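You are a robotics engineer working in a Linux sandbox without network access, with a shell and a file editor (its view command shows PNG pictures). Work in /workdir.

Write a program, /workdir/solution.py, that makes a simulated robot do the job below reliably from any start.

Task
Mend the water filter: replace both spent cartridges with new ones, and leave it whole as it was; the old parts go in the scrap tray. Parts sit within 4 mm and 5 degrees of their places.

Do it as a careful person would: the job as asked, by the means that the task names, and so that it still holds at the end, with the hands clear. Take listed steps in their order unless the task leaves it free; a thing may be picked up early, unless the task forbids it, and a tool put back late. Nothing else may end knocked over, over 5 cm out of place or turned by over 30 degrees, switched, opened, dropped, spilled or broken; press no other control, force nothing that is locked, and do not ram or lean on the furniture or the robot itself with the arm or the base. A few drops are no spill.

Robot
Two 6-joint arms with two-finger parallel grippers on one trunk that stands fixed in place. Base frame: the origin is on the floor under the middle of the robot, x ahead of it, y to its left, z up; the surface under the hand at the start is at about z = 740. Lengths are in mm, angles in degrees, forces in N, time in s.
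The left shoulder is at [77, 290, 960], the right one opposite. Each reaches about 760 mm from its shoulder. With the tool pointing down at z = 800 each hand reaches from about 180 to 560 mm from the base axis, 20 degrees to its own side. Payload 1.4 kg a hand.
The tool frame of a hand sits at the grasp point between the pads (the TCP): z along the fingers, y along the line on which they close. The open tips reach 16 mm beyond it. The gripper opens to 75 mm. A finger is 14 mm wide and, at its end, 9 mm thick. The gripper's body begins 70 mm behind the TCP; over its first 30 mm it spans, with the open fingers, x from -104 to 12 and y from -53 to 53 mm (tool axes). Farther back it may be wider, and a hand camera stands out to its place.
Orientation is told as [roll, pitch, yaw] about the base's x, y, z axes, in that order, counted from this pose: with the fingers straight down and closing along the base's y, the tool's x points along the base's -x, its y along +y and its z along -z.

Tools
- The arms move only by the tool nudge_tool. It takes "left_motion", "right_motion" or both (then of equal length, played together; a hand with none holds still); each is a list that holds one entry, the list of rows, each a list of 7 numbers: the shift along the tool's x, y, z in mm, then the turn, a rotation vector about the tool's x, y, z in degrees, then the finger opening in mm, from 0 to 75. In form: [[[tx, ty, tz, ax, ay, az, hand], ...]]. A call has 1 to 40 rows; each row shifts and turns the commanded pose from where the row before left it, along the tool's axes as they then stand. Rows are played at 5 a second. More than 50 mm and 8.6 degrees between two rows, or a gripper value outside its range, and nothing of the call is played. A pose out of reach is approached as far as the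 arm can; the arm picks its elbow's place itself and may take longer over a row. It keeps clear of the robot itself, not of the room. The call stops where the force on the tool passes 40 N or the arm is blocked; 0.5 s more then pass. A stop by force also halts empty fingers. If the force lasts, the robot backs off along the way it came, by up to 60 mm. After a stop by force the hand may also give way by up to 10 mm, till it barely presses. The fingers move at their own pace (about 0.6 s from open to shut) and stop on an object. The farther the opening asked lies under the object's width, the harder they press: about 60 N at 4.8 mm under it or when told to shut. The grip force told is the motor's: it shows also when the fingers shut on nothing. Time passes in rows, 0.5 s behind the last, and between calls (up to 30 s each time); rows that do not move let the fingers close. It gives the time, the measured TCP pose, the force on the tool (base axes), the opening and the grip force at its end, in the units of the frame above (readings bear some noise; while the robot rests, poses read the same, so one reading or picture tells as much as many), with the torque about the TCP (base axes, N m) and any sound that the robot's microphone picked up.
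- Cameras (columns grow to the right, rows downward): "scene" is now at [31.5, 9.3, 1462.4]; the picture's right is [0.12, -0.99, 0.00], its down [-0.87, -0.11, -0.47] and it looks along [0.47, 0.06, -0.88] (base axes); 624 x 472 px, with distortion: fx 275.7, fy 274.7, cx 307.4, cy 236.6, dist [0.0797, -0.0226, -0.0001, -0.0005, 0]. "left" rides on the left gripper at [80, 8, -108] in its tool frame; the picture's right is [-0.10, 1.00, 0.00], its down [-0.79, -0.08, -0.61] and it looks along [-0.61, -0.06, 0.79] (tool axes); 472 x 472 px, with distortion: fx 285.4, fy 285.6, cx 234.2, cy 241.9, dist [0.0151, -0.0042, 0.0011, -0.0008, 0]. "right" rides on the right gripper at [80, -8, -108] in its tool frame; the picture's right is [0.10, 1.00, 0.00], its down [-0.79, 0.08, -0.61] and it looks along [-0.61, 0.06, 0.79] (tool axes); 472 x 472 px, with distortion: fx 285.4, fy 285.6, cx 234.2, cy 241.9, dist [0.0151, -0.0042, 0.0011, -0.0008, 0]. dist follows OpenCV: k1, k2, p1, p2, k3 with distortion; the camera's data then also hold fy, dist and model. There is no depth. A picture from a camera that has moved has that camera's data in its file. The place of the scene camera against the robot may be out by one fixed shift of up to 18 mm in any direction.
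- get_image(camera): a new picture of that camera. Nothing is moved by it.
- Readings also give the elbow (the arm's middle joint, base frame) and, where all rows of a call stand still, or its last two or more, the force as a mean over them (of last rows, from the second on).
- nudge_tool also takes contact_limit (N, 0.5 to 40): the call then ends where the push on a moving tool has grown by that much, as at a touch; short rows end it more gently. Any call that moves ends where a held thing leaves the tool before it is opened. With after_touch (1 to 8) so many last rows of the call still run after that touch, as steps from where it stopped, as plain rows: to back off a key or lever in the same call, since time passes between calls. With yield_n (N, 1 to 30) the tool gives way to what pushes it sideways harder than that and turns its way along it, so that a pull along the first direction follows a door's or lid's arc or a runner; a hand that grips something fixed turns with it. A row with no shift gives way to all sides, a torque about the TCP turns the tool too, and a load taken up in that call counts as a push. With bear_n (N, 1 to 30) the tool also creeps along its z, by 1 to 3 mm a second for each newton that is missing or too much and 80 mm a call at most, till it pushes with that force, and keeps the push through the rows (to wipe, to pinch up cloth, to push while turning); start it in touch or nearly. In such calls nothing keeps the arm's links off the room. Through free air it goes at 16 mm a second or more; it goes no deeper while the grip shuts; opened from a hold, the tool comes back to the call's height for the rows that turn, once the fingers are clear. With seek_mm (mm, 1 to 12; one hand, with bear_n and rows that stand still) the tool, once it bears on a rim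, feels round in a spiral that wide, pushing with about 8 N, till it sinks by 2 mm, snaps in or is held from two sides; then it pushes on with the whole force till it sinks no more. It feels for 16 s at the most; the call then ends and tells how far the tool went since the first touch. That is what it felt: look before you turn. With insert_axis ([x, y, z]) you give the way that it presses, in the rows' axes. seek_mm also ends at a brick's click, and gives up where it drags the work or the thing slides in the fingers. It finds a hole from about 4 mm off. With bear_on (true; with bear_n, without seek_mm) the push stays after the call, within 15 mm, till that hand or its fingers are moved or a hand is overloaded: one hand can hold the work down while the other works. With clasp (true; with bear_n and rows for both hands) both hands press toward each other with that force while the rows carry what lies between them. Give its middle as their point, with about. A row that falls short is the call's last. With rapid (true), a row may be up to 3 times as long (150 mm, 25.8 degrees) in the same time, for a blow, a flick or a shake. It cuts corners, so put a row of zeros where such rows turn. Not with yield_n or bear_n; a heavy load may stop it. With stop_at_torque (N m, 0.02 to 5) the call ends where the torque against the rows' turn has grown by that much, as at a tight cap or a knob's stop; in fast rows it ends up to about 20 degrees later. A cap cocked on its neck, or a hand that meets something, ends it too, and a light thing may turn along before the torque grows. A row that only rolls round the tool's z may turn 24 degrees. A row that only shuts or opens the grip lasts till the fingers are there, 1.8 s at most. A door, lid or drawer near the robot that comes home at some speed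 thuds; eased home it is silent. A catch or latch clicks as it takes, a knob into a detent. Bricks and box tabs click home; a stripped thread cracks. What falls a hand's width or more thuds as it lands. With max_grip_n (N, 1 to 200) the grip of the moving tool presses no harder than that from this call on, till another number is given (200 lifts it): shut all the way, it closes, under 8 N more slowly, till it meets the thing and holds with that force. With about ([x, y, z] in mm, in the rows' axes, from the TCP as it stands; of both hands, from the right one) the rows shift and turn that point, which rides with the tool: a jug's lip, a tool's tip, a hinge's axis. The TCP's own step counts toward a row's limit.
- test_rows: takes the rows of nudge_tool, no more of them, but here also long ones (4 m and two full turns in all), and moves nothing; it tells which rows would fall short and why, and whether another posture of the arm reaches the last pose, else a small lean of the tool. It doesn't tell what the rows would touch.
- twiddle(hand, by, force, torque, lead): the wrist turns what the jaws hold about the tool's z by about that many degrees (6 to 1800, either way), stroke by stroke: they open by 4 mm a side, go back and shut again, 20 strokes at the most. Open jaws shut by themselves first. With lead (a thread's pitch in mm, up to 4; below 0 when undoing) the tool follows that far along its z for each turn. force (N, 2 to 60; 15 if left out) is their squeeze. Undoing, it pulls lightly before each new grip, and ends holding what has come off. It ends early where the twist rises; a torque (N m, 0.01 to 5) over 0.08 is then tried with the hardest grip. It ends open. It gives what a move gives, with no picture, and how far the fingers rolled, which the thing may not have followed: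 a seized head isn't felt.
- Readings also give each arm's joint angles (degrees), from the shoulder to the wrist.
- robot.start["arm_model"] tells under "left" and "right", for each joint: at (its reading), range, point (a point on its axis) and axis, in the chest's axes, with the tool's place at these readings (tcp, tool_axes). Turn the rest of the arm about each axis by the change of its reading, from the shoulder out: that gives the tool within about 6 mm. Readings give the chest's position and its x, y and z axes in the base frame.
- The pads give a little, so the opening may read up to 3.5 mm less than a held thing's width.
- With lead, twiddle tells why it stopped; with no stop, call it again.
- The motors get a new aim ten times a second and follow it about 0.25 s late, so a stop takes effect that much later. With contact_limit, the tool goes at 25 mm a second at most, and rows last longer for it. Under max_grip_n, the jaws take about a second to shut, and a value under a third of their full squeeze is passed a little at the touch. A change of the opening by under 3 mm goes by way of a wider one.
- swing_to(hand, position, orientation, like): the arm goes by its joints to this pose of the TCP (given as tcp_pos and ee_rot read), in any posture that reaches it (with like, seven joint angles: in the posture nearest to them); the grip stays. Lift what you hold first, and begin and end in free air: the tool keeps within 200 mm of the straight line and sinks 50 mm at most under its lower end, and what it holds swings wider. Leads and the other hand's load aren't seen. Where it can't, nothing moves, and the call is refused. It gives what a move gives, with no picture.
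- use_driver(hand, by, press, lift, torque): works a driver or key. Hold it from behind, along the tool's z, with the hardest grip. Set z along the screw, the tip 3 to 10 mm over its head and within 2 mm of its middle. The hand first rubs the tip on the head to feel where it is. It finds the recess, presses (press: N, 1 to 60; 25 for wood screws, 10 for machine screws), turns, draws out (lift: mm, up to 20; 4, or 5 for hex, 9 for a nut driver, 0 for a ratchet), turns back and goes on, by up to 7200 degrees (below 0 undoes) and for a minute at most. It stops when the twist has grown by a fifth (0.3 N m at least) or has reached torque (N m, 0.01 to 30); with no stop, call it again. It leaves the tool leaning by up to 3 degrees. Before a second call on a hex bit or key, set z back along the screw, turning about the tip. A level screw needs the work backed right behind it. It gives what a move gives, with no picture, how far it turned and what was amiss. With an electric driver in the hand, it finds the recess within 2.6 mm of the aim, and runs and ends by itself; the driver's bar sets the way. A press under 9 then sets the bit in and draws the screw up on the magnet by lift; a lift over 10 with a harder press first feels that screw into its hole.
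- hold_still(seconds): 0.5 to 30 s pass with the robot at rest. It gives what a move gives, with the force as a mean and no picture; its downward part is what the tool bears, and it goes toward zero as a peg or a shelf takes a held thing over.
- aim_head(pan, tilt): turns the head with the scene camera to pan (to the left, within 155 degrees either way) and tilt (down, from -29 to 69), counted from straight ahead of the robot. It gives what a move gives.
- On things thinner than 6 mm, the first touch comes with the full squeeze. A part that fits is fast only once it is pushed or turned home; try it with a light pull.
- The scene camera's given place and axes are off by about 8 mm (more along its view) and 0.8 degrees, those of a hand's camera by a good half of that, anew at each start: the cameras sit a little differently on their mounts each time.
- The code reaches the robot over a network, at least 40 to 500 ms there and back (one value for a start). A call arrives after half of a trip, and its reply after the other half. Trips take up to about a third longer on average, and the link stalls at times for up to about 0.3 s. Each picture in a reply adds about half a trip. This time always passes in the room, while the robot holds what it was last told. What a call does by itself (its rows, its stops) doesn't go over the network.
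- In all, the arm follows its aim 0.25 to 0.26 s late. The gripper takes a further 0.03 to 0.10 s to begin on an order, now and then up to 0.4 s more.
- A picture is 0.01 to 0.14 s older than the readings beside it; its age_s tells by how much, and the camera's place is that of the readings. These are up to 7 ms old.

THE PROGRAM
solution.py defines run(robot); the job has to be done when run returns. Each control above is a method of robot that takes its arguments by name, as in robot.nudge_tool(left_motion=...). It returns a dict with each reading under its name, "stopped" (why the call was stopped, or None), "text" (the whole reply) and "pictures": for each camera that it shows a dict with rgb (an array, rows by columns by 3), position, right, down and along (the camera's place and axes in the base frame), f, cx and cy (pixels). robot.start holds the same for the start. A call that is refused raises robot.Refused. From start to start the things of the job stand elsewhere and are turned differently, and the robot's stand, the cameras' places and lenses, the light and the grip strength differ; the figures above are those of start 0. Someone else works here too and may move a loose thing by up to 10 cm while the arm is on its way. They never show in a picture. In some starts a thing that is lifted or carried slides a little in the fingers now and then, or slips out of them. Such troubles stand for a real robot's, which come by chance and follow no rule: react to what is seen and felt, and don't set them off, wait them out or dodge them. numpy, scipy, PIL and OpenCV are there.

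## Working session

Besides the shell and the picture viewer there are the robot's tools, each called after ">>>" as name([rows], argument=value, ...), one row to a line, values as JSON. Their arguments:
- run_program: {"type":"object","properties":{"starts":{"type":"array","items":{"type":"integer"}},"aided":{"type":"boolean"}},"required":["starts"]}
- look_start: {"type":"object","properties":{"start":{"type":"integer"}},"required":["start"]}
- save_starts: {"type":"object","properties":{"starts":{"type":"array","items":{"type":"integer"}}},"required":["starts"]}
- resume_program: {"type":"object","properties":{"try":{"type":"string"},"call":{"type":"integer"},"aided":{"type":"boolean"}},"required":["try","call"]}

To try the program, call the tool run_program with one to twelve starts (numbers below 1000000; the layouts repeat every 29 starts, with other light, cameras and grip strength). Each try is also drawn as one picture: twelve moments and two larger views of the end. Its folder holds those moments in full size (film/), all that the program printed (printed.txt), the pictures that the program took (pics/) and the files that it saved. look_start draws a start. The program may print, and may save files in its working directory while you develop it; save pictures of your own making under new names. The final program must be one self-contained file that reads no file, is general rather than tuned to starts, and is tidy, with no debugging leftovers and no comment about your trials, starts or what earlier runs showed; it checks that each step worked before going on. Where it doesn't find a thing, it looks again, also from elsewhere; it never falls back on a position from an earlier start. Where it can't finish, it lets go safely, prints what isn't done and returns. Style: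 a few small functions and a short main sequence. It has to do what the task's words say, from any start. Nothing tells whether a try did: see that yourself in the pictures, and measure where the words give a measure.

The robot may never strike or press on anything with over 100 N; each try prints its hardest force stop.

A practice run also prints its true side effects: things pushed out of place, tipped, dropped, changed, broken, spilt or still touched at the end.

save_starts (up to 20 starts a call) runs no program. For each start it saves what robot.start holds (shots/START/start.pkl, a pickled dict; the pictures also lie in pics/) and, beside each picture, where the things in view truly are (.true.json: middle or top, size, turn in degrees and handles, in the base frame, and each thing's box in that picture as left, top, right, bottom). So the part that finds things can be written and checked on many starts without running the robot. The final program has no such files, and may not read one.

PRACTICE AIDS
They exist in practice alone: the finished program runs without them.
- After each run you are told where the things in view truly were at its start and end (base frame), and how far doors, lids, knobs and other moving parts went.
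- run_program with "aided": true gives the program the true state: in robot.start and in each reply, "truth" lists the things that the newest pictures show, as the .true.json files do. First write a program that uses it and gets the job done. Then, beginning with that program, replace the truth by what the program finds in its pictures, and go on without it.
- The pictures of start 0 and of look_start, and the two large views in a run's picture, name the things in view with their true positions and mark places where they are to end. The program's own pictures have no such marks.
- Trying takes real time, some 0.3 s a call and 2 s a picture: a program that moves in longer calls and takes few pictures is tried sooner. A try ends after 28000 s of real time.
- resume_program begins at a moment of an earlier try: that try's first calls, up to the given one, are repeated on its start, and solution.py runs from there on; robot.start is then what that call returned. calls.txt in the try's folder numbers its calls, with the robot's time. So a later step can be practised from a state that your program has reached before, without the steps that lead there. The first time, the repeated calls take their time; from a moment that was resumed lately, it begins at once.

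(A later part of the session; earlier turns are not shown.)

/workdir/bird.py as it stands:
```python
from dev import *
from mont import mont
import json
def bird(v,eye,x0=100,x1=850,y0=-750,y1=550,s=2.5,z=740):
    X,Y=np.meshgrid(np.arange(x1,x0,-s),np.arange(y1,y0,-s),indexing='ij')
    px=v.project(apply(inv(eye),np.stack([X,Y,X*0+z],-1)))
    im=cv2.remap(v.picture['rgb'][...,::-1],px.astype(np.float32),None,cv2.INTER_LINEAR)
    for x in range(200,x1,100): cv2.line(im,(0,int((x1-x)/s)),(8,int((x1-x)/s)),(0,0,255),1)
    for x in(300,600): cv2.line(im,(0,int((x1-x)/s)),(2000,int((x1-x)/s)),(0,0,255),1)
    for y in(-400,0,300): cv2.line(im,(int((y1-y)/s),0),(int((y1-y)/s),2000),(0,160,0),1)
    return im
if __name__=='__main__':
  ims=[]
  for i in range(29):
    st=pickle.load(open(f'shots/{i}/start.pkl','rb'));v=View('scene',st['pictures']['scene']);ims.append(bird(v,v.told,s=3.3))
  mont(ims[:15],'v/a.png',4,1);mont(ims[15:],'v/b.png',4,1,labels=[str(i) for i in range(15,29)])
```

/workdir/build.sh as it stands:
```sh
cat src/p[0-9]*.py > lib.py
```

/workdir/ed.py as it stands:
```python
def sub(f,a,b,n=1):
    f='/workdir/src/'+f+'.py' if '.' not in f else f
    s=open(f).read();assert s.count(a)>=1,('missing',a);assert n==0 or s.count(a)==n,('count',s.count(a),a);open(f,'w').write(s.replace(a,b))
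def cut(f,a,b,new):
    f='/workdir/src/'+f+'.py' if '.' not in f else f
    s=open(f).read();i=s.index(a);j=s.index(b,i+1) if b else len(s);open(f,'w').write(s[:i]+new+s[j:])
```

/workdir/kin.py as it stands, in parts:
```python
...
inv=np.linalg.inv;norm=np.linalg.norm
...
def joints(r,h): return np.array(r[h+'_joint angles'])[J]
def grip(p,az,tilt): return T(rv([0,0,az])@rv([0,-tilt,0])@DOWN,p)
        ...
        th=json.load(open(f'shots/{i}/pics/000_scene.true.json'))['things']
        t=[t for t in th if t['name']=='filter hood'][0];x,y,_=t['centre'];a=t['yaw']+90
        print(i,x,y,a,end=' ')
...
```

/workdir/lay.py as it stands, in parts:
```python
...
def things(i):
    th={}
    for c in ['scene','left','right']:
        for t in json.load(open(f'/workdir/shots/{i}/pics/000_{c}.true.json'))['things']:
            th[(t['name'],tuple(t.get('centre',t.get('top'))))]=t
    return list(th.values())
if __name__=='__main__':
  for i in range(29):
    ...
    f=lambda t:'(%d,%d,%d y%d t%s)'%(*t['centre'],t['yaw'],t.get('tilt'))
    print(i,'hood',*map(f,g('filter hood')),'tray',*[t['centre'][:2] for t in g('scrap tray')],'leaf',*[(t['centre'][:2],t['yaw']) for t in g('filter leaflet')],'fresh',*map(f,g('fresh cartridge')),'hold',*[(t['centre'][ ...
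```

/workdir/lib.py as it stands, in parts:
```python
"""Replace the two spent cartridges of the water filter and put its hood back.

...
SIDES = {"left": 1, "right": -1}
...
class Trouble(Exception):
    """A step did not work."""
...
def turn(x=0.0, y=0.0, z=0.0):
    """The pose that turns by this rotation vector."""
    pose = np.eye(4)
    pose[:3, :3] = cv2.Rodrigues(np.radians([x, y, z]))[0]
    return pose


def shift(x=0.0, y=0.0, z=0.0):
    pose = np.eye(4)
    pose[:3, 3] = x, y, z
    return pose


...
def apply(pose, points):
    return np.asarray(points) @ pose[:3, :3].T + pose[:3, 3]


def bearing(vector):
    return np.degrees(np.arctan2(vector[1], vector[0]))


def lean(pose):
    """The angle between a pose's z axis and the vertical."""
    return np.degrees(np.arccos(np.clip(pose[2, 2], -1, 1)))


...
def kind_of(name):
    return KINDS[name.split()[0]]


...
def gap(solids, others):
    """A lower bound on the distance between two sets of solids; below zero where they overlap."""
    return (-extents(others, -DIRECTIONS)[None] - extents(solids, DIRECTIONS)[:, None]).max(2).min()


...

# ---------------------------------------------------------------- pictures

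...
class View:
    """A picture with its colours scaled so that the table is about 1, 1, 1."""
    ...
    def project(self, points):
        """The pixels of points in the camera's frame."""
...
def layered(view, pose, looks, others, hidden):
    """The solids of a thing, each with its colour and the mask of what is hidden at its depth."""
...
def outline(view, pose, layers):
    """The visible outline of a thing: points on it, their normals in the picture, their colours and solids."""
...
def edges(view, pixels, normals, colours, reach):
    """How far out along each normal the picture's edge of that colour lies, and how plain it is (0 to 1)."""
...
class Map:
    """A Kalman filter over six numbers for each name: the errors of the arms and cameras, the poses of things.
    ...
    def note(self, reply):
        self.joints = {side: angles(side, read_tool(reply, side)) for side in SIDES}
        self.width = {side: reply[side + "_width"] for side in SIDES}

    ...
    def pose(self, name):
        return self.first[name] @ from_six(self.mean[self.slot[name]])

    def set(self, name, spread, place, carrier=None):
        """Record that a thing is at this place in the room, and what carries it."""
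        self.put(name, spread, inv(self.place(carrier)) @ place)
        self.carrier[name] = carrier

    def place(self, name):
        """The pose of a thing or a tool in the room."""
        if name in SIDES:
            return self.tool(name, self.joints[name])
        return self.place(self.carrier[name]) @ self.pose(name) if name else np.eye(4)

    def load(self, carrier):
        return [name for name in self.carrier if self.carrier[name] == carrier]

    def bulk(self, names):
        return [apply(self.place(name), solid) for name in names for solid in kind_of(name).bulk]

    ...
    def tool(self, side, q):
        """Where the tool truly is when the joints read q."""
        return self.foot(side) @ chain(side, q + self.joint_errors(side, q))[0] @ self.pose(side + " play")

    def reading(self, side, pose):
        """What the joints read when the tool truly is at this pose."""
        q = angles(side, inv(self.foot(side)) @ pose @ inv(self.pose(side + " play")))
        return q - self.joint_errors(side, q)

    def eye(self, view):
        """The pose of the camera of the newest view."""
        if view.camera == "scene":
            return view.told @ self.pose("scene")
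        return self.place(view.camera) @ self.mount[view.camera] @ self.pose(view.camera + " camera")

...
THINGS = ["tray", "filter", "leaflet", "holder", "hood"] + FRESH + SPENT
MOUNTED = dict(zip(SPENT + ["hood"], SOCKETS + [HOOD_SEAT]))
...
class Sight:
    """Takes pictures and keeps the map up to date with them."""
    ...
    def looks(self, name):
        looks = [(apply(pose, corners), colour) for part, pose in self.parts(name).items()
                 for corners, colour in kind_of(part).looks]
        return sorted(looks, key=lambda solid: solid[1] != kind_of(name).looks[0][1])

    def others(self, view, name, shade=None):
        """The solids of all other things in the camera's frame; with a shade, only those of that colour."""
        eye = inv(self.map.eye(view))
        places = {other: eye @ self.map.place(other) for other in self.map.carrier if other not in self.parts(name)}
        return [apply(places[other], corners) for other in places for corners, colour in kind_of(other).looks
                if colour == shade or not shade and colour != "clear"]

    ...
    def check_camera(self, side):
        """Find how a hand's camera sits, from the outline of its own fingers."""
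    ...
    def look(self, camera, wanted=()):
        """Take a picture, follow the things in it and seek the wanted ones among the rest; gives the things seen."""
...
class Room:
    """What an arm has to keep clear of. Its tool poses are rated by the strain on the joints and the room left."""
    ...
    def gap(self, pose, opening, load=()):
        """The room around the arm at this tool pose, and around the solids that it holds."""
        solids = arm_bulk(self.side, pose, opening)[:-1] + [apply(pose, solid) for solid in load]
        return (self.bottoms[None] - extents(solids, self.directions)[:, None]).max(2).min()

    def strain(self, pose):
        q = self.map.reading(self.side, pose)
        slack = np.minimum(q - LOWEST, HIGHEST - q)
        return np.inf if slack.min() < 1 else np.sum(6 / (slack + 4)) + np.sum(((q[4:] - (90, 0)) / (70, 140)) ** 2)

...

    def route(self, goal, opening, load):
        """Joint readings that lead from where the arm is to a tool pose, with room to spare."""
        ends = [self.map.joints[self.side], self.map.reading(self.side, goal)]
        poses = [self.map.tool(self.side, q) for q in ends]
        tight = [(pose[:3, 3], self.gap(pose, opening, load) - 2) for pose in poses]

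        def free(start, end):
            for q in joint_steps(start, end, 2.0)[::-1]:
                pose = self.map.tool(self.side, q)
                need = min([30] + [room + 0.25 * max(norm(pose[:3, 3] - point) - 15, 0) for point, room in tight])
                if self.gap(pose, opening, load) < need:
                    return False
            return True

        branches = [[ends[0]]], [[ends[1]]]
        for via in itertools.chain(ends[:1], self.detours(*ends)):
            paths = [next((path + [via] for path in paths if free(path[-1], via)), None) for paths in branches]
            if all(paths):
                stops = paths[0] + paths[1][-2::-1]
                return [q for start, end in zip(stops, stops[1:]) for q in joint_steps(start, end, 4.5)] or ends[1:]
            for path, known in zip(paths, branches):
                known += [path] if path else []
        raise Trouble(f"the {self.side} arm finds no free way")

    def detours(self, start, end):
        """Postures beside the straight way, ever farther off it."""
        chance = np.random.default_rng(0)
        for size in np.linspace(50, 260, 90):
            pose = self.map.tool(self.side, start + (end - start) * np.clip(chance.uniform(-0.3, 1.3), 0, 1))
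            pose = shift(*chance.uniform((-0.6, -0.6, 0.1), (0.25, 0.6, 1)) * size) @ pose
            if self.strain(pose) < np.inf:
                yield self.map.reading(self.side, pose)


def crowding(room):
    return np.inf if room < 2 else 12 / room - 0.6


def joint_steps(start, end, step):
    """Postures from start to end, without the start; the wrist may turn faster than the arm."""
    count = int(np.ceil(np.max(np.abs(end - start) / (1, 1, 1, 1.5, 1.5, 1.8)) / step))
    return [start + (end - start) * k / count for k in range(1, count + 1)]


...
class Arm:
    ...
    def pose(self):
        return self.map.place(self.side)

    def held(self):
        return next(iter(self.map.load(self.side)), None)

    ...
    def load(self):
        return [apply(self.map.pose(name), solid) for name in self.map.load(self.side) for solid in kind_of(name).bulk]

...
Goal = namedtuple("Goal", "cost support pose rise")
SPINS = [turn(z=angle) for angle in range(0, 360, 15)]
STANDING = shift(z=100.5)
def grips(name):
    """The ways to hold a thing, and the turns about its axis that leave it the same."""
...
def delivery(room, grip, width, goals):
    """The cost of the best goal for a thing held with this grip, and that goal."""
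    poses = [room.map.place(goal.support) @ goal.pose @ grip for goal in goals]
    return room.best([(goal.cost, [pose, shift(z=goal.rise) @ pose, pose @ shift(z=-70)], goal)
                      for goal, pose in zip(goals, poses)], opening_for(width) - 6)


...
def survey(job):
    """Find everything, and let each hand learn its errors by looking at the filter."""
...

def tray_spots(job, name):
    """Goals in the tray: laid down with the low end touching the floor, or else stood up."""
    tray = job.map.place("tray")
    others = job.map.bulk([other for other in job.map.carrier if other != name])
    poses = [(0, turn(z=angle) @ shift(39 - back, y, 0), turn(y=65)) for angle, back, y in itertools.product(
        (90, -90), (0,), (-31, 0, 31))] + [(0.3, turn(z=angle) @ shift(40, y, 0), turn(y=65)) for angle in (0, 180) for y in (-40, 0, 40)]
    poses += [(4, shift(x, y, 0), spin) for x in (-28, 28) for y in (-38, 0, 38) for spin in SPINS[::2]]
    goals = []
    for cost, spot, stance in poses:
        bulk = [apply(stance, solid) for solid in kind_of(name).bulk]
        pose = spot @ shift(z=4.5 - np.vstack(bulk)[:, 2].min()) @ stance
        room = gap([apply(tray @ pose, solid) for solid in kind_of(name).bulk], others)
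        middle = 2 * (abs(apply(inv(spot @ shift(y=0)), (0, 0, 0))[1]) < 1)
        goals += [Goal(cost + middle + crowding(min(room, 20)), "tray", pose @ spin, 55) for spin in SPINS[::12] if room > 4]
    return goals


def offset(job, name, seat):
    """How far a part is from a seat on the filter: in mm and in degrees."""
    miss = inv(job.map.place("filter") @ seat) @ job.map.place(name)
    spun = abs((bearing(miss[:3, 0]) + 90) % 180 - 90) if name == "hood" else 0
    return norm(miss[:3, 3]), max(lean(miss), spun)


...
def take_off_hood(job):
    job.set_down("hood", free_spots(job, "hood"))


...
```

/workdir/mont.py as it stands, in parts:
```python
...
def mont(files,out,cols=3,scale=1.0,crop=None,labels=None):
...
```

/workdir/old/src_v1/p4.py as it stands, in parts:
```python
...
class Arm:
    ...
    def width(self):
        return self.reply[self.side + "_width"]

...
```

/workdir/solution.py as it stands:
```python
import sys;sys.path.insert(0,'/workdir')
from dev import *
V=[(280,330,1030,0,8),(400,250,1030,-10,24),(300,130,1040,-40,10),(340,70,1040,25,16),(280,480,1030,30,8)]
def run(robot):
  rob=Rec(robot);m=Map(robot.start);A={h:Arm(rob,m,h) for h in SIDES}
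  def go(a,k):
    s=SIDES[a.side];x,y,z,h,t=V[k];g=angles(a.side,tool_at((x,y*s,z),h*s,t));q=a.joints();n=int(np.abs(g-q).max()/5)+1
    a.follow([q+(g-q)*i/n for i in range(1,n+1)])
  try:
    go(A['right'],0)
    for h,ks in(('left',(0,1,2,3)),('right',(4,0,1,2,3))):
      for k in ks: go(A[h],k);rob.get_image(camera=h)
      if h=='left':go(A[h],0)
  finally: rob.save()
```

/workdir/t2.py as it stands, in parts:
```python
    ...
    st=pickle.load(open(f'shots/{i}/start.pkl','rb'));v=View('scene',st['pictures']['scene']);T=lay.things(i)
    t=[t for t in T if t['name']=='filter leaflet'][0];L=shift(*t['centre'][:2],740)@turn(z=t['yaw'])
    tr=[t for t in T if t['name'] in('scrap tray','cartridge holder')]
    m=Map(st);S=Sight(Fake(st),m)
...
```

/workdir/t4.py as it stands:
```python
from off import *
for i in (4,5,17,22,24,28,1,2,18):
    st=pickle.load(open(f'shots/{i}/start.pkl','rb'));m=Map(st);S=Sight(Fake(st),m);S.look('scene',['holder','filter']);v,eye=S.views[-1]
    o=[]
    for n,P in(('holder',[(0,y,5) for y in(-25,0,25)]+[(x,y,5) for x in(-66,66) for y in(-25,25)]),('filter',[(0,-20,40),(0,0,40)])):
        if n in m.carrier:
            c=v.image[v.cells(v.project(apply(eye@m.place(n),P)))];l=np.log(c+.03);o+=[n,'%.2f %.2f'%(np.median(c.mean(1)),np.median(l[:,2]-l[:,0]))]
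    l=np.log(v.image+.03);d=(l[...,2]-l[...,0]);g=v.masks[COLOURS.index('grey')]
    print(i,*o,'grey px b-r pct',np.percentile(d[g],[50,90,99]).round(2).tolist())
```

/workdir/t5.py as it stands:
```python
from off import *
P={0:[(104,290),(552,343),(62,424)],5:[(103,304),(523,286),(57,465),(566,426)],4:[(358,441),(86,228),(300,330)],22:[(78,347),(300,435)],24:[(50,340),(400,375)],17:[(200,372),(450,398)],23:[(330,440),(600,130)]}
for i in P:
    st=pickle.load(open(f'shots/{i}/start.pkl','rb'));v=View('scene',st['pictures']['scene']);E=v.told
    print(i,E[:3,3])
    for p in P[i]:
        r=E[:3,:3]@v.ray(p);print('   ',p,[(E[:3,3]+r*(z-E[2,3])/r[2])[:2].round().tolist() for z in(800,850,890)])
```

```bash
cd /workdir && git add -A . >/dev/null 2>&1; cat > .gitignore <<'E'
runs
shots
v
pics
start0
__pycache__
*.pkl
E
git rm -r --cached . -q; mkdir -p old/an && mv an?.py ba*.py bird.py ctl.py kin.py rp?.py t2.py t4.py t5.py vis.py old/an/ ; git add -A; git -c user.name=a -c user.email=a@b commit -qm draft
cat > off.py <<'E'
"""offline helpers"""
import sys;sys.path.insert(0,'/workdir')
from lib import *
import lib,pickle,lay,time
from mont import mont
np.set_printoptions(precision=1,suppress=True,linewidth=200)
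class Fake:
    def __init__(s,start): s.start=start;s.pics=dict(start['pictures'])
    def get_image(s,camera): return {'pictures':s.pics}
_pic=Sight.picture
def picture(s,camera):
    s.view=_pic(s,camera);return s.view
Sight.picture=picture
_vi=View.__init__
def vi(s,camera,p): _vi(s,camera,p);s.rgb=p['rgb']
View.__init__=vi
def draw(view,im,pose,looks,others,scale):
    sp,n,col,so=outline(view,pose,layered(view,pose,looks,others,view.hidden))
    if not len(sp): return
    px=view.project(apply(pose,sp));off,w=edges(view,px,n,col,2)
    for q,o,ww in zip(px,off,w): cv2.circle(im,tuple(((q+.5)*scale*16-8).astype(int)),14,(0,255,0) if ww>.3 and abs(o)<1 else (0,0,255),-1,cv2.LINE_AA,4)
def overlay(S,scale=1.5,bulk=False):
    view=S.view;m=S.map
    im=view.rgb[...,::-1].copy();cs=cv2.findContours(view.hidden,cv2.RETR_LIST,cv2.CHAIN_APPROX_NONE)[0];cv2.drawContours(im,cs,-1,(255,0,255),1)
    im=cv2.resize(im,None,fx=scale,fy=scale,interpolation=cv2.INTER_CUBIC);eye=inv(m.eye(view))
    for n in m.carrier:
        if m.carrier[n]!='filter': draw(view,im,eye@m.place(n),S.looks(n),S.others(view,n),scale)
        if bulk:
            for b in kind_of(n).bulk:
                p=apply(eye@m.place(n),b)
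                if p[:,2].min()>15: cv2.polylines(im,[cv2.convexHull((view.project(p)*scale).astype(np.int32))],True,(255,255,0),1)
    return im
TN={'tray':'scrap tray','filter':'water filter','leaflet':'filter leaflet','holder':'cartridge holder','hood':'filter hood','fresh':'fresh cartridge','spent':'spent cartridge'}
MID={'tray':(0,0,15),'filter':(22,-4.5,88),'leaflet':(0,0,133),'holder':(0,0,11),'hood':(0,0,69.5),'fresh':(0,0,-46),'spent':(0,0,-46)}
def errors(m,T):
    out={}
    for n in m.carrier:
        k=n.split()[0];c=apply(m.place(n),MID[k]);ts=[t for t in T if t['name']==TN[k]]
        if ts: t=min(ts,key=lambda t:norm(c-t['centre']));out[n]=(c-t['centre'],lean(m.place(n))-(t.get('tilt')or 0) if k in('fresh','spent') else (bearing(m.place(n)[:3,0])-t['yaw']+90)%180-90)
    return out
def fmt(E): return ' '.join('%s(%.0f,%.0f,%.0f|%.0f)'%(n.replace(' ',''),*e,a) for n,(e,a) in E.items())
E
cat > t3.py <<'E'
from off import *
V='-v' in sys.argv
for i in [int(a) for a in sys.argv[1:] if a!='-v']:
    L=pickle.load(open(f'runs/014_start{i}/log.pkl','rb'));st=L[0][2];rob=Fake(st);m=Map(st);S=Sight(rob,m);T=lay.things(i);t0=time.time()
    ok=[S.check_camera(h) for h in SIDES];W=[n for n in THINGS if n not in MOUNTED]
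    S.look('scene',W);ims=[]
    sh=lambda s:''.join(n[0]+n[-1]+' ' for n in s if n not in MOUNTED)
    out=[sh(m.carrier)]
    for n,k,r in L[1:]:
        if n!='get_image': m.note(r);continue
        rob.pics=r['pictures'];c=k['camera'];seen=S.look(c,[w for w in W if w not in m.carrier]);out.append(sh(seen)+'?'*len(S.doubted));ims.append(overlay(S,1))
        if V: E=errors(m,T);print(c,seen,S.doubted,fmt({n:E[n] for n in E if n not in MOUNTED}))
    E=errors(m,T);print(i,ok,'|'.join(out),'%.0fs'%(time.time()-t0));print('   ',fmt({n:E[n] for n in E if n not in MOUNTED}),flush=True)
    pickle.dump({n:m.place(n) for n in m.carrier},open(f'v/poses{i}.pkl','wb'))
    mont(ims,f'v/s{i}.png',5,.8)
E
export OMP_NUM_THREADS=1; (python3 t3.py 0 1 2 3 5 7 > /tmp/a &  python3 t3.py 18 20 21 22 23 25 > /tmp/b; wait); cat /tmp/a /tmp/b
```

```text
0 [True, True] fr |f1 f2 |lt |fr lt f2 ty hr |fr lt hr f1 f2 ||ty fr lt |ty lt |ty fr hr f1 f2 |ty fr lt hr  31s
    filter(6,-1,-1|-0) fresh1(7,-0,1|0) fresh2(7,0,1|0) leaflet(7,-2,1|-0) tray(4,-2,-0|-0) holder(7,0,0|-1)
1 [True, True] fr |fr f1 |fr f1 lt hr f2 |fr lt hr f1 f2 ty |ty fr lt hr f1 f2 ||fr ty |ty fr |ty fr lt hr |ty fr lt  28s
    filter(-1,-10,-0|-1) fresh1(3,-6,-0|1) holder(3,-8,-0|-1) fresh2(0,-9,1|0) tray(-6,-12,0|-1)
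2 [True, True] hr f1 |hr f1 lt f2 |lt hr f1 f2 |lt hr f1 f2 ty fr |fr lt hr f1 ||ty fr lt |ty fr lt |ty fr lt f1 |ty fr lt  19s
    holder(-1,-3,-0|-1) fresh1(0,-5,-0|0) leaflet(-1,-5,1|-0) fresh2(-1,-4,1|1) tray(-4,-4,-0|-0) filter(-2,-3,-0|-1)
3 [True, True] fr hr f1 f2 |f1 f2 |hr f1 f2 lt |fr lt hr f1 f2 |fr lt hr f1 f2 ||fr lt ty |ty fr lt |ty fr lt hr f1 f2 |ty fr lt hr f1 f2  16s
    filter(14,2,-1|1) fresh1(12,3,0|1) fresh2(13,4,-1|-1) tray(14,2,-0|0)
5 [True, True] ty fr lt hr f1 f2 |f1 ?|f1 f2 ?|fr lt hr f1 f2 |lt hr f1 f2 |ty lt |ty fr lt |ty fr lt hr |fr lt hr f1 f2 |ty fr lt hr f1 f2  21s
    tray(10,4,0|1) filter(8,5,-1|1) leaflet(8,9,1|2) holder(3,6,0|1) fresh1(2,7,-1|1) fresh2(1,7,-0|1)
7 [True, True] fr f1 |fr f1 lt hr f2 |fr hr f1 f2 lt |fr lt hr f1 f2 |fr lt hr f1 f2 ||?|lt f1 |fr lt f1 ty |ty fr lt hr f1  29s
    filter(3,-1,-0|0) fresh1(5,0,0|0) leaflet(6,-2,0|0) holder(3,2,-0|0) fresh2(2,2,-1|1) tray(4,-4,0|0)
18 [True, True] ty fr hr f1 |hr f2 |f2 |fr hr f1 f2 ty lt |fr lt hr f2 ||ty fr lt |ty fr lt |ty fr lt hr f1 f2 |ty fr lt f2  30s
    tray(-8,2,-0|1) filter(-10,3,-1|1) holder(-13,3,0|1) fresh1(-11,2,-1|0) fresh2(-14,4,1|1) leaflet(-10,5,1|0)
20 [True, True] ty fr lt f1 |hr f2 |f2 |ty fr lt hr f1 f2 |fr lt hr f2 ||ty fr lt |fr lt |ty fr lt hr f1 ?|ty fr lt f2  21s
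    tray(0,2,-0|1) filter(-2,2,-1|0) leaflet(-2,4,1|0) fresh1(-4,2,-1|0) holder(-5,3,0|0) fresh2(-6,4,0|0)
21 [True, True] fr |f1 ?|f1 lt hr f2 ?|f1 f2 ty fr lt ?|fr lt hr f1 f2 ||ty fr lt |ty fr lt |ty fr ?|ty fr lt hr ? 28s
    filter(2,-2,0|-0) fresh1(-0,1,-0|0) leaflet(6,1,0|1) holder(3,-0,-0|0) fresh2(-4,0,2|-7) tray(2,-5,0|-0)
22 [True, True] fr lt hr f1 f2 |hr f1 f2 |fr lt hr f1 f2 |fr lt hr f1 ty |ty fr lt hr f1 f2 ||ty ?|ty fr lt |ty fr hr |ty fr lt  19s
    filter(-9,-1,-1|-0) holder(-8,0,-0|-0) fresh1(-9,1,-0|1) fresh2(-8,-0,-1|-1) tray(-10,-1,-0|-0)
23 [True, True] ty fr lt f1 f2 |fr lt f2 hr |fr lt hr f1 f2 |ty fr lt hr f2 |ty fr lt hr f1 f2 ||ty f1 |ty lt f1 f2 |ty fr lt f1 |ty fr lt f1  23s
    tray(-13,-1,0|-1) filter(-10,-1,-1|-1) fresh1(-11,-1,-1|0) fresh2(-10,-2,-0|0) holder(-8,-1,0|-1)
25 [True, True] ty fr lt f1 f2 |lt f1 hr |lt hr |fr lt hr f2 ty |fr lt hr f1 f2 ||ty fr lt f2 |ty lt f2 |ty fr lt f1 f2 |ty fr lt hr f2  19s
    tray(5,2,0|1) filter(4,3,-1|1) leaflet(4,6,1|1) fresh1(-0,4,1|0) fresh2(5,4,-1|0) holder(1,5,0|1)bash: git: command not found
bash: git: command not found
bash: git: command not found
```

```bash
cd /workdir && cat > sim.py <<'E'
"""kinematic test of the planner on true layouts"""
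from off import *
import os
def true_poses(i):
    T=lay.things(i);g=lambda n:[t for t in T if t['name']==n];P={}
    h=g('filter hood')[0];P['filter']=shift(*h['centre'][:2],740)@turn(z=h['yaw'])
    t=g('scrap tray');P['tray']=shift(*t[0]['centre'][:2],740)@turn(z=t[0]['yaw'])
    old=pickle.load(open(f'v/poses{i}.pkl','rb')) if os.path.exists(f'v/poses{i}.pkl') else {}
    fix=P['filter']@inv(old['filter']) if old else None
    for n,k in(('leaflet','filter leaflet'),('holder','cartridge holder')):
        t=g(k)
        if t: P[n]=shift(*t[0]['centre'][:2],740)@turn(z=t[0]['yaw'])
        elif n in old: P[n]=fix@old[n]
        elif n=='leaflet': P[n]=shift(h['centre'][0]+215,h['centre'][1],740)@turn(z=-90)
    for k,t in enumerate(g('fresh cartridge')):
        p=shift(*t['centre'])@shift(z=46)
        if t['tilt']>5:
            o=min((old[n] for n in FRESH),key=lambda o:norm(apply(o,(0,0,-46))-t['centre']));p=o.copy();p[:3,3]+=t['centre']-apply(o,(0,0,-46))
        P[FRESH[k]]=p
    return P
class SimRobot:
    class Refused(Exception): pass
    def __init__(s,start): s.start=start
class SimSight(Sight):
    def check_camera(s,side): return True
    def look(s,camera,wanted=()):
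        m=s.map;s.job.looks+=1
        if not m.carrier:
            for n,p in s.P.items(): m.set(n,np.zeros(6),p)
            for n,p in MOUNTED.items(): m.set(n,np.zeros(6),m.place('filter')@p,'filter')
            f=s.P['filter'][:3,3];t=s.P['tray'][:3,3]
            s.bare=(GRID[:,0]>f[0]-120)&(GRID[:,0]<f[0]+300)&(GRID[:,1]<f[1]+380)&(GRID[:,1]>t[1]-350)
        return list(m.carrier)
class SimArm(Arm):
    def follow(s,goals,fine=1):
        s.job.rows+=len(goals)+3;s.job.calls+=1
        for q in goals:
            if np.minimum(q-LOWEST,HIGHEST-q).min()<-3: print('   OUT OF RANGE',s.side,q);break
        s.map.joints[s.side]=goals[-1];return np.zeros(6)
    def push(s,f): s.heard='snap'
    def jaws(s,o):
        s.opening=o;s.job.rows+=4
        s.map.width[s.side]=o if o else s.job.nextw
def patch(job,V):
    og=job.grasp
    def grasp(arm,name,grip,spin):
        job.nextw=grip.width;p=job.map.place(name)@spin@grip.pose
        job.notes.append('%s:%s%s t%.0f h%.0f'%(name[:2],arm.side[0],'LOW' if grip.pose[2,3]<-30 and name!='hood' else 'w%d'%grip.width if name=='hood' else '',180-lean(p),bearing(p[:3,2])))
        og(arm,name,grip,spin)
    job.grasp=grasp
    orl=job.release
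    def release(arm):
        p=arm.pose();job.notes.append('->(%.0f,%.0f) t%.0f h%.0f l%.0f|'%(*p[:2,3],180-lean(p),bearing(p[:3,2]),lean(job.map.place(arm.held()))))
        n=arm.held();P=job.map.place(n)
        if n=='hood' : P[2,3]=770 if P[2,3]>750 else 740
        elif n in FRESH: P[2,3]-=2
        else: P[2,3]+=4
        job.map.set(n,np.zeros(6),P,arm.side)
        orl(arm)
    job.release=release
def main(i,V=False):
    st=pickle.load(open(f'shots/{i}/start.pkl','rb'));lib.Sight,lib.Arm=SimSight,SimArm
    J=lib.Job;holder=[]
    def make(robot):
        job=J(robot);job.sight.P=true_poses(i);job.sight.job=job;job.rows=job.calls=job.looks=0;job.notes=[]
        for a in job.arms.values(): a.job=job
        patch(job,V);holder.append(job);return job
    lib.Job=make;t=time.time()
    try: lib.run(SimRobot(st))
    finally: lib.Job=J
    job=holder[0];print(i,'%.0fs rows %d looks %d'%(time.time()-t,job.rows,job.looks),' '.join(job.notes),flush=True)
    return job
if __name__=='__main__':
    for i in map(int,sys.argv[1:]): main(i)
E
export OMP_NUM_THREADS=1; timeout 500 python3 sim.py 9 2>&1 | tail -30
```

```text
scrap spent 1: the right arm finds no free way
scrap spent 1: the right arm finds no free way
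scrap spent 1: the right arm finds no free way
scrap spent 1: the right arm finds no free way
scrap spent 1: the right arm finds no free way
Not done: scrap spent 1
Not done: scrap spent 2
Not done: install fresh 1
Not done: install fresh 2
Not done: put_on_hood
Not done: scrap spent 1
Not done: scrap spent 2
9 119s rows 528 looks 31 ho:rw59 t40 h3 ->(516,-478) t40 h-30 l0| sp:r t25 h93 sp:lLOW t60 h-59 sp:r t51 h83 ->(638,-320) t35 h0 l0|
```

```bash
cd /workdir && cat > s1.py <<'E'
from sim import *
i=int(sys.argv[1])
st=pickle.load(open(f'shots/{i}/start.pkl','rb'));lib.Sight,lib.Arm=SimSight,SimArm
job=Job(SimRobot(st));job.sight.P=true_poses(i);job.sight.job=job;job.rows=job.calls=job.looks=0;job.notes=[]
for a in job.arms.values(): a.job=job
patch(job,0)
t=time.time();survey(job);print(time.time()-t,job.rows);t=time.time();take_off_hood(job);print(time.time()-t,job.rows,job.notes)
G=tray_spots(job,'spent 1');print(len(G))
room=job.room('right','spent 1')
for g in grips('spent 1')[0][:6]:
    print('grip',180-lean(g.pose),delivery(room,g.pose,43,G)[0])
    for goal in G[:12]:
        p=job.map.place('tray')@goal.pose@g.pose
        print('   %.1f'%goal.cost,p[:3,3],'t%.0f h%.0f'%(180-lean(p),bearing(p[:3,2])),'%.1f'%room.strain(p),'%.1f'%room.gap(p,56),job.map.reading('right',p))
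    
E
export OMP_NUM_THREADS=1; python3 s1.py 9 2>&1 | head -60
```

```text
1.9384777545928955 131
7.611863613128662 251 ['ho:rw59 t40 h3', '->(516,-478) t40 h-30 l0|']
168
grip 14.999999999999972 4.686490342144752
   0.5 [ 464.6 -271.   797.3] t50 h-180 inf 4.1 [  3.   94.8  13.7 122.4  87.7   1.9]
   0.5 [ 466.2 -271.   793.8] t80 h180 inf -31.0 [   3.    98.3   13.7  149.    87.1 -179.5]
   2.0 [ 464.6 -240.   797.3] t50 h-180 inf 1.8 [  6.1  94.7  13.7 122.3  85.2   3.9]
   2.0 [ 466.2 -240.   793.8] t80 h180 inf -31.0 [   6.1   98.2   13.7  149.    84.  -179. ]
   0.5 [ 464.6 -209.   797.3] t50 h-180 inf -21.0 [  9.2  94.7  13.7 122.1  82.8   5.9]
   0.5 [ 466.2 -209.   793.8] t80 h180 inf -31.0 [   9.2   98.2   13.7  149.    80.9 -178.5]
   0.5 [ 405.4 -209.   797.3] t50 h0 inf 0.5 [  25.8   37.2  161.9  -65.6  109.3 -162.5]
   0.5 [ 403.8 -209.   793.8] t80 h0 inf -33.7 [  26.    55.6  162.2 -116.1  115.6    5.3]
   2.0 [ 405.4 -240.   797.3] t50 h0 inf -3.8 [  17.7   38.6  164.6  -71.4  103.3 -168.2]
   2.0 [ 403.8 -240.   793.8] t80 h0 inf -37.7 [  17.9   58.2  164.3 -121.4  107.6    3.5]
   0.5 [ 405.4 -271.   797.3] t50 h0 inf -6.7 [   8.7   39.8  166.3  -75.2   96.6 -174.3]
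   0.5 [ 403.8 -271.   793.8] t80 h0 inf -40.4 [   8.8   60.   165.5 -124.9   98.7    1.7]
grip 25.0 2.454370089505092
   0.5 [ 464.3 -271.   797. ] t40 h-180 inf 13.1 [  3.1  91.5  13.7 115.7  88.    2.3]
   0.5 [ 465.8 -271.   793.8] t90 h180 inf -48.2 [  2.9 101.8  13.7 155.5  87.1 180. ]
   2.0 [ 464.3 -240.   797. ] t40 h-180 inf 1.8 [  6.3  91.4  13.7 115.5  85.9   4.8]
   2.0 [ 465.8 -240.   793.8] t90 h180 inf -48.2 [  6.  101.8  13.7 155.5  84.  179.9]
   0.5 [ 464.3 -209.   797. ] t40 h-180 inf -9.1 [  9.5  91.4  13.7 115.4  83.8   7.2]
   0.5 [ 465.8 -209.   793.8] t90 h180 inf -48.2 [  9.1 101.7  13.7 155.6  80.9 179.9]
   0.5 [ 405.7 -209.   797. ] t40 h0 inf 13.1 [  24.    24.6  157.8  -39.3  105.  -160.9]
   0.5 [ 404.2 -209.   793.8] t90 h0 inf -48.2 [  27.3   72.   157.4 -138.7  117.3    0.4]
   2.0 [ 405.7 -240.   797. ] t40 h0 inf 16.6 [  16.4   24.2  160.6  -43.1  100.3 -167.2]
   2.0 [ 404.2 -240.   793.8] t90 h0 inf -48.3 [  18.8   74.8  159.1 -143.4  108.8    0.3]
   0.5 [ 405.7 -271.   797. ] t40 h0 inf 13.1 [   8.1   24.   162.3  -45.6   95.1 -173.7]
   0.5 [ 404.2 -271.   793.8] t90 h0 inf -51.2 [   9.4   76.8  160.1 -146.4   99.4    0.1]
grip 35.0 2.0526740378998936
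   0.5 [ 464.1 -271.   796.8] t30 h-180 inf 12.1 [  3.2  88.3  13.7 108.7  88.4   2.7]
   0.5 [ 465.5 -271.   793.8] t100 h180 inf -69.2 [  2.9 105.4  13.7 161.9  87.2 179.5]
   2.0 [ 464.1 -240.   796.8] t30 h-180 inf 7.3 [  6.5  88.3  13.7 108.6  86.6   5.6]
   2.0 [ 465.5 -240.   793.8] t100 h180 inf -69.2 [  6.  105.4  13.7 162.   84.2 178.9]
   0.5 [ 464.1 -209.   796.8] t30 h-180 inf -1.1 [  9.8  88.3  13.7 108.4  84.9   8.5]
   0.5 [ 465.5 -209.   793.8] t100 h180 inf -69.2 [  9.  105.3  13.7 162.1  81.2 178.3]
   0.5 [ 405.9 -209.   796.8] t30 h0 inf 12.1 [  22.1   18.2  150.8  -16.7  100.6 -160.5]
   0.5 [ 404.5 -209.   793.8] t100 h0 inf -69.2 [  28.    84.3  149.3 -154.3  117.6   -4.8]
   2.0 [ 405.9 -240.   796.8] t30 h0 inf 22.4 [  15.    17.   153.4  -19.    97.3 -166.8]
   2.0 [ 404.5 -240.   793.8] t100 h0 inf -69.2 [  19.4   86.8  151.  -157.8  109.1   -3.2]
   0.5 [ 405.9 -271.   796.8] t30 h0 inf 12.1 [   7.4   16.2  155.   -20.5   93.6 -173.5]
   0.5 [ 404.5 -271.   793.8] t100 h0 inf -69.2 [   9.6   88.5  152.  -160.1   99.5   -1.5]
grip 45.0 2.0180092847073636
   0.5 [ 464.  -271.   796.4] t20 h-180 inf 11.6 [ 3.3 77.1 30.8 92.8 88.8  3.1]
   0.5 [ 465.2 -271.   793.9] t110 h180 inf -86.4 [  2.9 109.   13.7 168.2  87.3 179. ]
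   2.0 [ 464.  -240.   796.4] t20 h-180 inf 19.6 [ 6.8 79.2 26.4 95.  87.6  6.4]
   2.0 [ 465.2 -240.   793.9] t110 h180 inf -86.4 [  6.  109.   13.7 168.4  84.4 177.9]
   0.5 [ 464.  -209.   796.4] t20 h-180 inf -3.7 [ 10.3  85.5  13.7 101.3  86.3   9.6]
   0.5 [ 465.2 -209.   793.9] t110 h180 inf -86.4 [  9.  108.9  13.7 168.6  81.6 176.8]
   0.5 [ 406.  -209.   796.4] t20 h0 inf 11.6 [  20.2   17.1  142.     2.6   96.6 -160.8]
   0.5 [ 404.8 -209.   793.9] t110 h0 inf -86.4 [  28.    93.3  139.5 -164.5  116.3   -9.9]
   2.0 [ 406.  -240.   796.4] t20 h0 inf 29.2 [  13.6   15.6  144.4    1.1   94.5 -167.1]
   2.0 [ 404.8 -240.   793.9] t110 h0 inf -86.4 [  19.4   95.3  141.2 -167.   108.2   -6.6]
   0.5 [ 406.  -271.   796.4] t20 h0 inf 11.6 [   6.7   14.7  145.8    0.2   92.2 -173.7]
   0.5 [ 404.8 -271.   793.9] t110 h0 inf -86.4 [   9.6   96.6  142.2 -168.6   99.1   -3.2]
grip 54.999999999999986 2.0421044794132044
   0.5 [ 463.9 -271.   796.1] t10 h-180 0.7 10.5 [ 3.5 60.1 60.2 70.3 89.3  3.4]
   0.5 [ 464.8 -271.   794. ] t120 h180 inf -99.3 [  2.9 112.7  13.7 174.6  87.5 178.5]
   2.0 [ 463.9 -240.   796.1] t10 h-180 0.7 34.1 [ 7.2 61.  58.6 71.  88.6  7.1]
   2.0 [ 464.8 -240.   794. ] t120 h180 inf -99.3 [  6.  112.6  13.7 174.7  84.8 176.9]
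```

```bash
cd /workdir && grep -n "tray" runs/010_start9/solution.py | head; cat > e.py <<'E'
from ed import *
cut('p9','def tray_spots','def offset','''def tray_spots(job, name):
    """Goals in the tray: a cartridge rests on its low edge and leans so that it lies down in a free lane, or it stands."""
    others = [apply(inv(job.map.place("tray")), solid) for solid in job.map.bulk(set(job.map.carrier) - {name})]

    def room(pose):
        return gap([apply(pose, solid) for solid in kind_of(name).bulk], others)

    goals = []
    for angle, back, lane in ((90, 42, 32), (-90, 42, 32), (0, 31, 46), (180, 31, 46)):
        for side, slant in itertools.product((-1, 0, 1), (50, 62, 75)):
            foot = turn(z=angle) @ shift(-back, side * lane, 4.5)
            pose, lying = (foot @ turn(y=tip) @ shift(-21.6, 0, 84) for tip in (slant, 90))
            cost = (75 - slant) / 40 + 2 * (side == 0) + 0.5 * (back < 40)
            goals += [Goal(cost, "tray", pose @ spin, 55) for spin in SPINS[::12] if min(room(pose), room(lying) + 5) > 4]
    spots = [shift(x, y, 4.5) @ STANDING for x in (-28, 28) for y in (-40, 0, 40)]
    return goals + [Goal(5, "tray", spot @ spin, 55) for spot in spots if room(spot) > 6 for spin in SPINS[::2]]


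''')
E
python3 e.py; sh build.sh; cat >> sim.py <<'E'
E
python3 - <<'E'
from ed import *
sub('sim.py','def main(i,V=False):','''_route=Room.route
def route(s,goal,opening,load):
    t=time.time()
    try: r=_route(s,goal,opening,load)
    except Trouble:
        p=s.map.place(s.side);print('   route fail',s.side,p[:3,3],'gap %.1f'%s.gap(p,opening,load),s.map.joints[s.side],'->',goal[:3,3],'gap %.1f'%s.gap(goal,opening,load),s.map.reading(s.side,goal));raise
    if VERB: print('   route',s.side,len(r),'%.1fs'%(time.time()-t),goal[:3,3],s.map.reading(s.side,goal))
    return r
Room.route=route
VERB='-v' in sys.argv
def main(i,V=False):''')
sub('sim.py','map(int,sys.argv[1:])',"[int(a) for a in sys.argv[1:] if a!='-v']")
E
export OMP_NUM_THREADS=1; timeout 500 python3 sim.py 9 -v 2>&1 | tail -60
```

```text
27:    t=m.pose('tray')[:3,3];PH=P=tool_at([t[0]-20,t[1]-180,740+135],-15,32)@shift(z=-7)
   route left 14 0.2s [ 250.  420. 1040.] [-31.7  -7.6  97.5  80.6  90.2  -1.7]
   route right 14 0.2s [ 250. -420. 1040.] [-31.7  -7.6  97.5  80.6  90.2  -1.7]
   route left 15 0.2s [418.3  50.5 954.1] [ 32.6  25.4  80.6  52.6  76.9 -28.6]
   route left 8 0.1s [380.2   3.2 954.1] [ 44.6  25.3  80.6  52.6 102.   28.6]
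   route left 17 0.2s [ 250.  420. 1040.] [-31.7  -7.6  97.5  80.6  90.2  -1.7]
   route right 17 0.2s [379.5 -28.  954.1] [ 42.3  21.4  86.1  51.1 102.1  28.9]
   route right 8 0.1s [405.3 -95.5 999.4] [ 28.1  17.7  80.9  60.5  76.2 -30.5]
   route right 14 0.2s [ 250. -420. 1040.] [-31.7  -7.6  97.5  80.6  90.2  -1.7]
   route right 18 0.3s [394.2 -16.9 971.6] [ 46.7  16.5  92.9  39.7 115.9  36.5]
   route right 20 4.3s [ 516.1 -477.8  935.4] [-19.7  23.9  93.   24.   96.9   7.8]
   route right 16 0.6s [453.8 -86.5 933.2] [ 24.7  35.5  69.1  66.   66.4 -66.2]
   route fail right [452.  -52.8 915.6] gap 30.9 [ 28.7  38.7  68.   62.3  67.1 -61.9] -> [ 389.  -263.5  855. ] gap 35.8 [-16.7  32.2 109.3  51.5  54.8  69.5]
scrap spent 1: the right arm finds no free way
   route fail right [452.  -52.8 915.6] gap 30.9 [ 28.7  38.7  68.   62.3  67.1 -61.9] -> [ 389.  -263.5  855. ] gap 35.8 [-16.7  32.2 109.3  51.5  54.8  69.5]
scrap spent 1: the right arm finds no free way
   route fail right [452.  -52.8 915.6] gap 30.9 [ 28.7  38.7  68.   62.3  67.1 -61.9] -> [ 389.  -263.5  855. ] gap 35.8 [-16.7  32.2 109.3  51.5  54.8  69.5]
scrap spent 1: the right arm finds no free way
   route fail right [452.  -52.8 915.6] gap 30.9 [ 28.7  38.7  68.   62.3  67.1 -61.9] -> [ 389.  -263.5  855. ] gap 35.8 [-16.7  32.2 109.3  51.5  54.8  69.5]
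scrap spent 1: the right arm finds no free way
   route fail right [452.  -52.8 915.6] gap 30.9 [ 28.7  38.7  68.   62.3  67.1 -61.9] -> [ 389.  -263.5  855. ] gap 35.8 [-16.7  32.2 109.3  51.5  54.8  69.5]
scrap spent 1: the right arm finds no free way
   route right 14 13.7s [ 400.  -14. 1010.] [24.  20.5 87.5 43.1 53.6 43.8]
   route left 14 0.2s [ 351.5   77.9 1023.7] [ 27.8 -16.6 127.   13.4  63.  -22.6]
   route right 11 0.2s [ 250. -420. 1040.] [-31.7  -7.6  97.5  80.6  90.2  -1.7]
   route left 3 0.0s [ 400.  -14. 1010.] [ 39.3   0.2 124.9 -14.8  79.7  -3.2]
   route right 10 0.1s [ 410.   -99.8 1091.2] [12.4 20.8 66.3 70.5 42.5 -4.3]
   route left 16 0.2s [ 250.  420. 1040.] [-31.7  -7.6  97.5  80.6  90.2  -1.7]
   route right 16 1.4s [ 638.4 -320.   885.4] [-2.2 51.8 56.7 36.9 88.8 -1.8]
   route right 11 0.2s [ 250. -420. 1040.] [-31.7  -7.6  97.5  80.6  90.2  -1.7]
Not done: scrap spent 1
Not done: scrap spent 2
Not done: install fresh 1
Not done: install fresh 2
Not done: put_on_hood
Not done: scrap spent 1
Not done: scrap spent 2
9 164s rows 528 looks 31 ho:rw59 t40 h3 ->(516,-478) t40 h-30 l0| sp:r t25 h93 sp:lLOW t60 h-59 sp:r t51 h83 ->(638,-320) t35 h0 l0|
```

```bash
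cd /workdir && cat > e.py <<'E'
from ed import *
cut('p6','    def route(','def crowding','''    def route(self, goal, opening, load):
        """Joint readings that lead from where the arm is to a tool pose, with as much room as can be had."""
        ends = [self.map.joints[self.side], self.map.reading(self.side, goal)]
        poses = [self.map.tool(self.side, q) for q in ends]
        tight = [(pose[:3, 3], min(self.gap(pose, opening, load), 35)) for pose in poses]

        def free(start, end, share):
            steps = joint_steps(start, end, 2.0)
            for q in steps[2::4] + steps[::4] + steps[1::2]:
                pose = self.map.tool(self.side, q)
                need = min([35] + [room + 0.25 * max(norm(pose[:3, 3] - point) - 15, 0) for point, room in tight])
                if self.gap(pose, opening, load) < min(need * share, need - 2):
                    return False
            return True

        for share in (0.75, 0.5, 0.3):
            branches = [[ends[0]]], [[ends[1]]]
            for via in self.detours(*ends):
                paths = [next((path + [via] for path in known if free(path[-1], via, share)), None) for known in branches]
                if all(paths):
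                    stops = paths[0] + paths[1][-2::-1]
                    return [q for start, end in zip(stops, stops[1:]) for q in joint_steps(start, end, 4.5)] or ends[1:]
                for path, known in zip(paths, branches):
                    known += [path] if path else []
        raise Trouble(f"the {self.side} arm finds no free way")

    def detours(self, start, end):
        """Postures to go by: the start itself, then ones over the straight way, then ones beside it."""
        yield start
        chance = np.random.default_rng(0)
        offsets = [(part, (-up / 4, 0, up)) for up in (50, 100, 160) for part in (0.5, 0, 1)]
        offsets += [(np.clip(chance.uniform(-0.3, 1.3), 0, 1), chance.uniform((-0.7, -0.7, 0), (0.3, 0.7, 1)) * size)
                    for size in range(60, 260, 6)]
        for part, offset in offsets:
            pose = shift(*offset) @ self.map.tool(self.side, start + (end - start) * part)
            if self.strain(pose) < np.inf:
                yield self.map.reading(self.side, pose)


''')
E
python3 e.py; sh build.sh; export OMP_NUM_THREADS=1; timeout 500 python3 sim.py 9 -v 2>&1 | tail -60
```

```text
   route left 14 0.2s [ 250.  420. 1040.] [-31.7  -7.6  97.5  80.6  90.2  -1.7]
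   route right 14 0.2s [ 250. -420. 1040.] [-31.7  -7.6  97.5  80.6  90.2  -1.7]
   route left 15 0.2s [418.3  50.5 954.1] [ 32.6  25.4  80.6  52.6  76.9 -28.6]
   route left 8 0.1s [380.2   3.2 954.1] [ 44.6  25.3  80.6  52.6 102.   28.6]
   route left 17 0.2s [ 250.  420. 1040.] [-31.7  -7.6  97.5  80.6  90.2  -1.7]
   route right 17 0.2s [379.5 -28.  954.1] [ 42.3  21.4  86.1  51.1 102.1  28.9]
   route right 8 0.1s [405.3 -95.5 999.4] [ 28.1  17.7  80.9  60.5  76.2 -30.5]
   route right 14 0.2s [ 250. -420. 1040.] [-31.7  -7.6  97.5  80.6  90.2  -1.7]
   route right 18 0.2s [394.2 -16.9 971.6] [ 46.7  16.5  92.9  39.7 115.9  36.5]
   route right 21 0.6s [ 516.1 -477.8  935.4] [-19.7  23.9  93.   24.   96.9   7.8]
   route right 13 0.5s [453.8 -86.5 933.2] [ 24.7  35.5  69.1  66.   66.4 -66.2]
   route right 24 4.1s [ 389.  -263.5  855. ] [-16.7  32.2 109.3  51.5  54.8  69.5]
   route right 20 0.6s [399.4  -8.6 916.7] [ 42.3  13.2 114.1   8.2  96.2   7. ]
   route right 18 5.6s [ 481.  -263.2  854.4] [-7.3 41.  83.6 58.2 73.1 82.4]
   route right 11 0.2s [ 250. -420. 1040.] [-31.7  -7.6  97.5  80.6  90.2  -1.7]
   route left 10 0.2s [343.8 275.8 895.4] [ -1.3 -11.9 139.1  22.5  72.6 -26.5]
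   route left 17 0.6s [451.  -49.6 915.4] [ 39.8  36.9  75.1  34.4  79.7 -14. ]
   route left 12 0.2s [336.1 184.3 895.4] [ 24.5 -10.7 138.7  17.8  95.2   8. ]
   route left 9 0.2s [446.8  24.  915.4] [34.4 25.1 93.4 26.9 85.3 -5.9]
   route left 15 0.2s [ 250.  420. 1040.] [-31.7  -7.6  97.5  80.6  90.2  -1.7]
   route right 9 0.2s [ 471.6 -452.   941.6] [-18.2  12.9 106.1  22.   97.8   8.9]
   route right 21 0.7s [ 445.5  -14.2 1045.4] [ 41.7  26.8  62.1  58.2 113.4  31.9]
   route right 18 0.3s [ 250. -420. 1040.] [-31.7  -7.6  97.5  80.6  90.2  -1.7]
9 40s rows 843 looks 44 ho:rw59 t40 h3 ->(516,-478) t40 h-30 l0| sp:r t25 h93 ->(389,-263) t37 h90 l62| sp:r t45 h33 ->(481,-263) t17 h90 l62| fr:l t35 h-30 ->(451,-50) t35 h-57 l0| fr:l t35 h-15 ->(447,24) t35 h-42 l0| ho:rw59 t40 h-30 ->(445,-14) t40 h3 l0|
```

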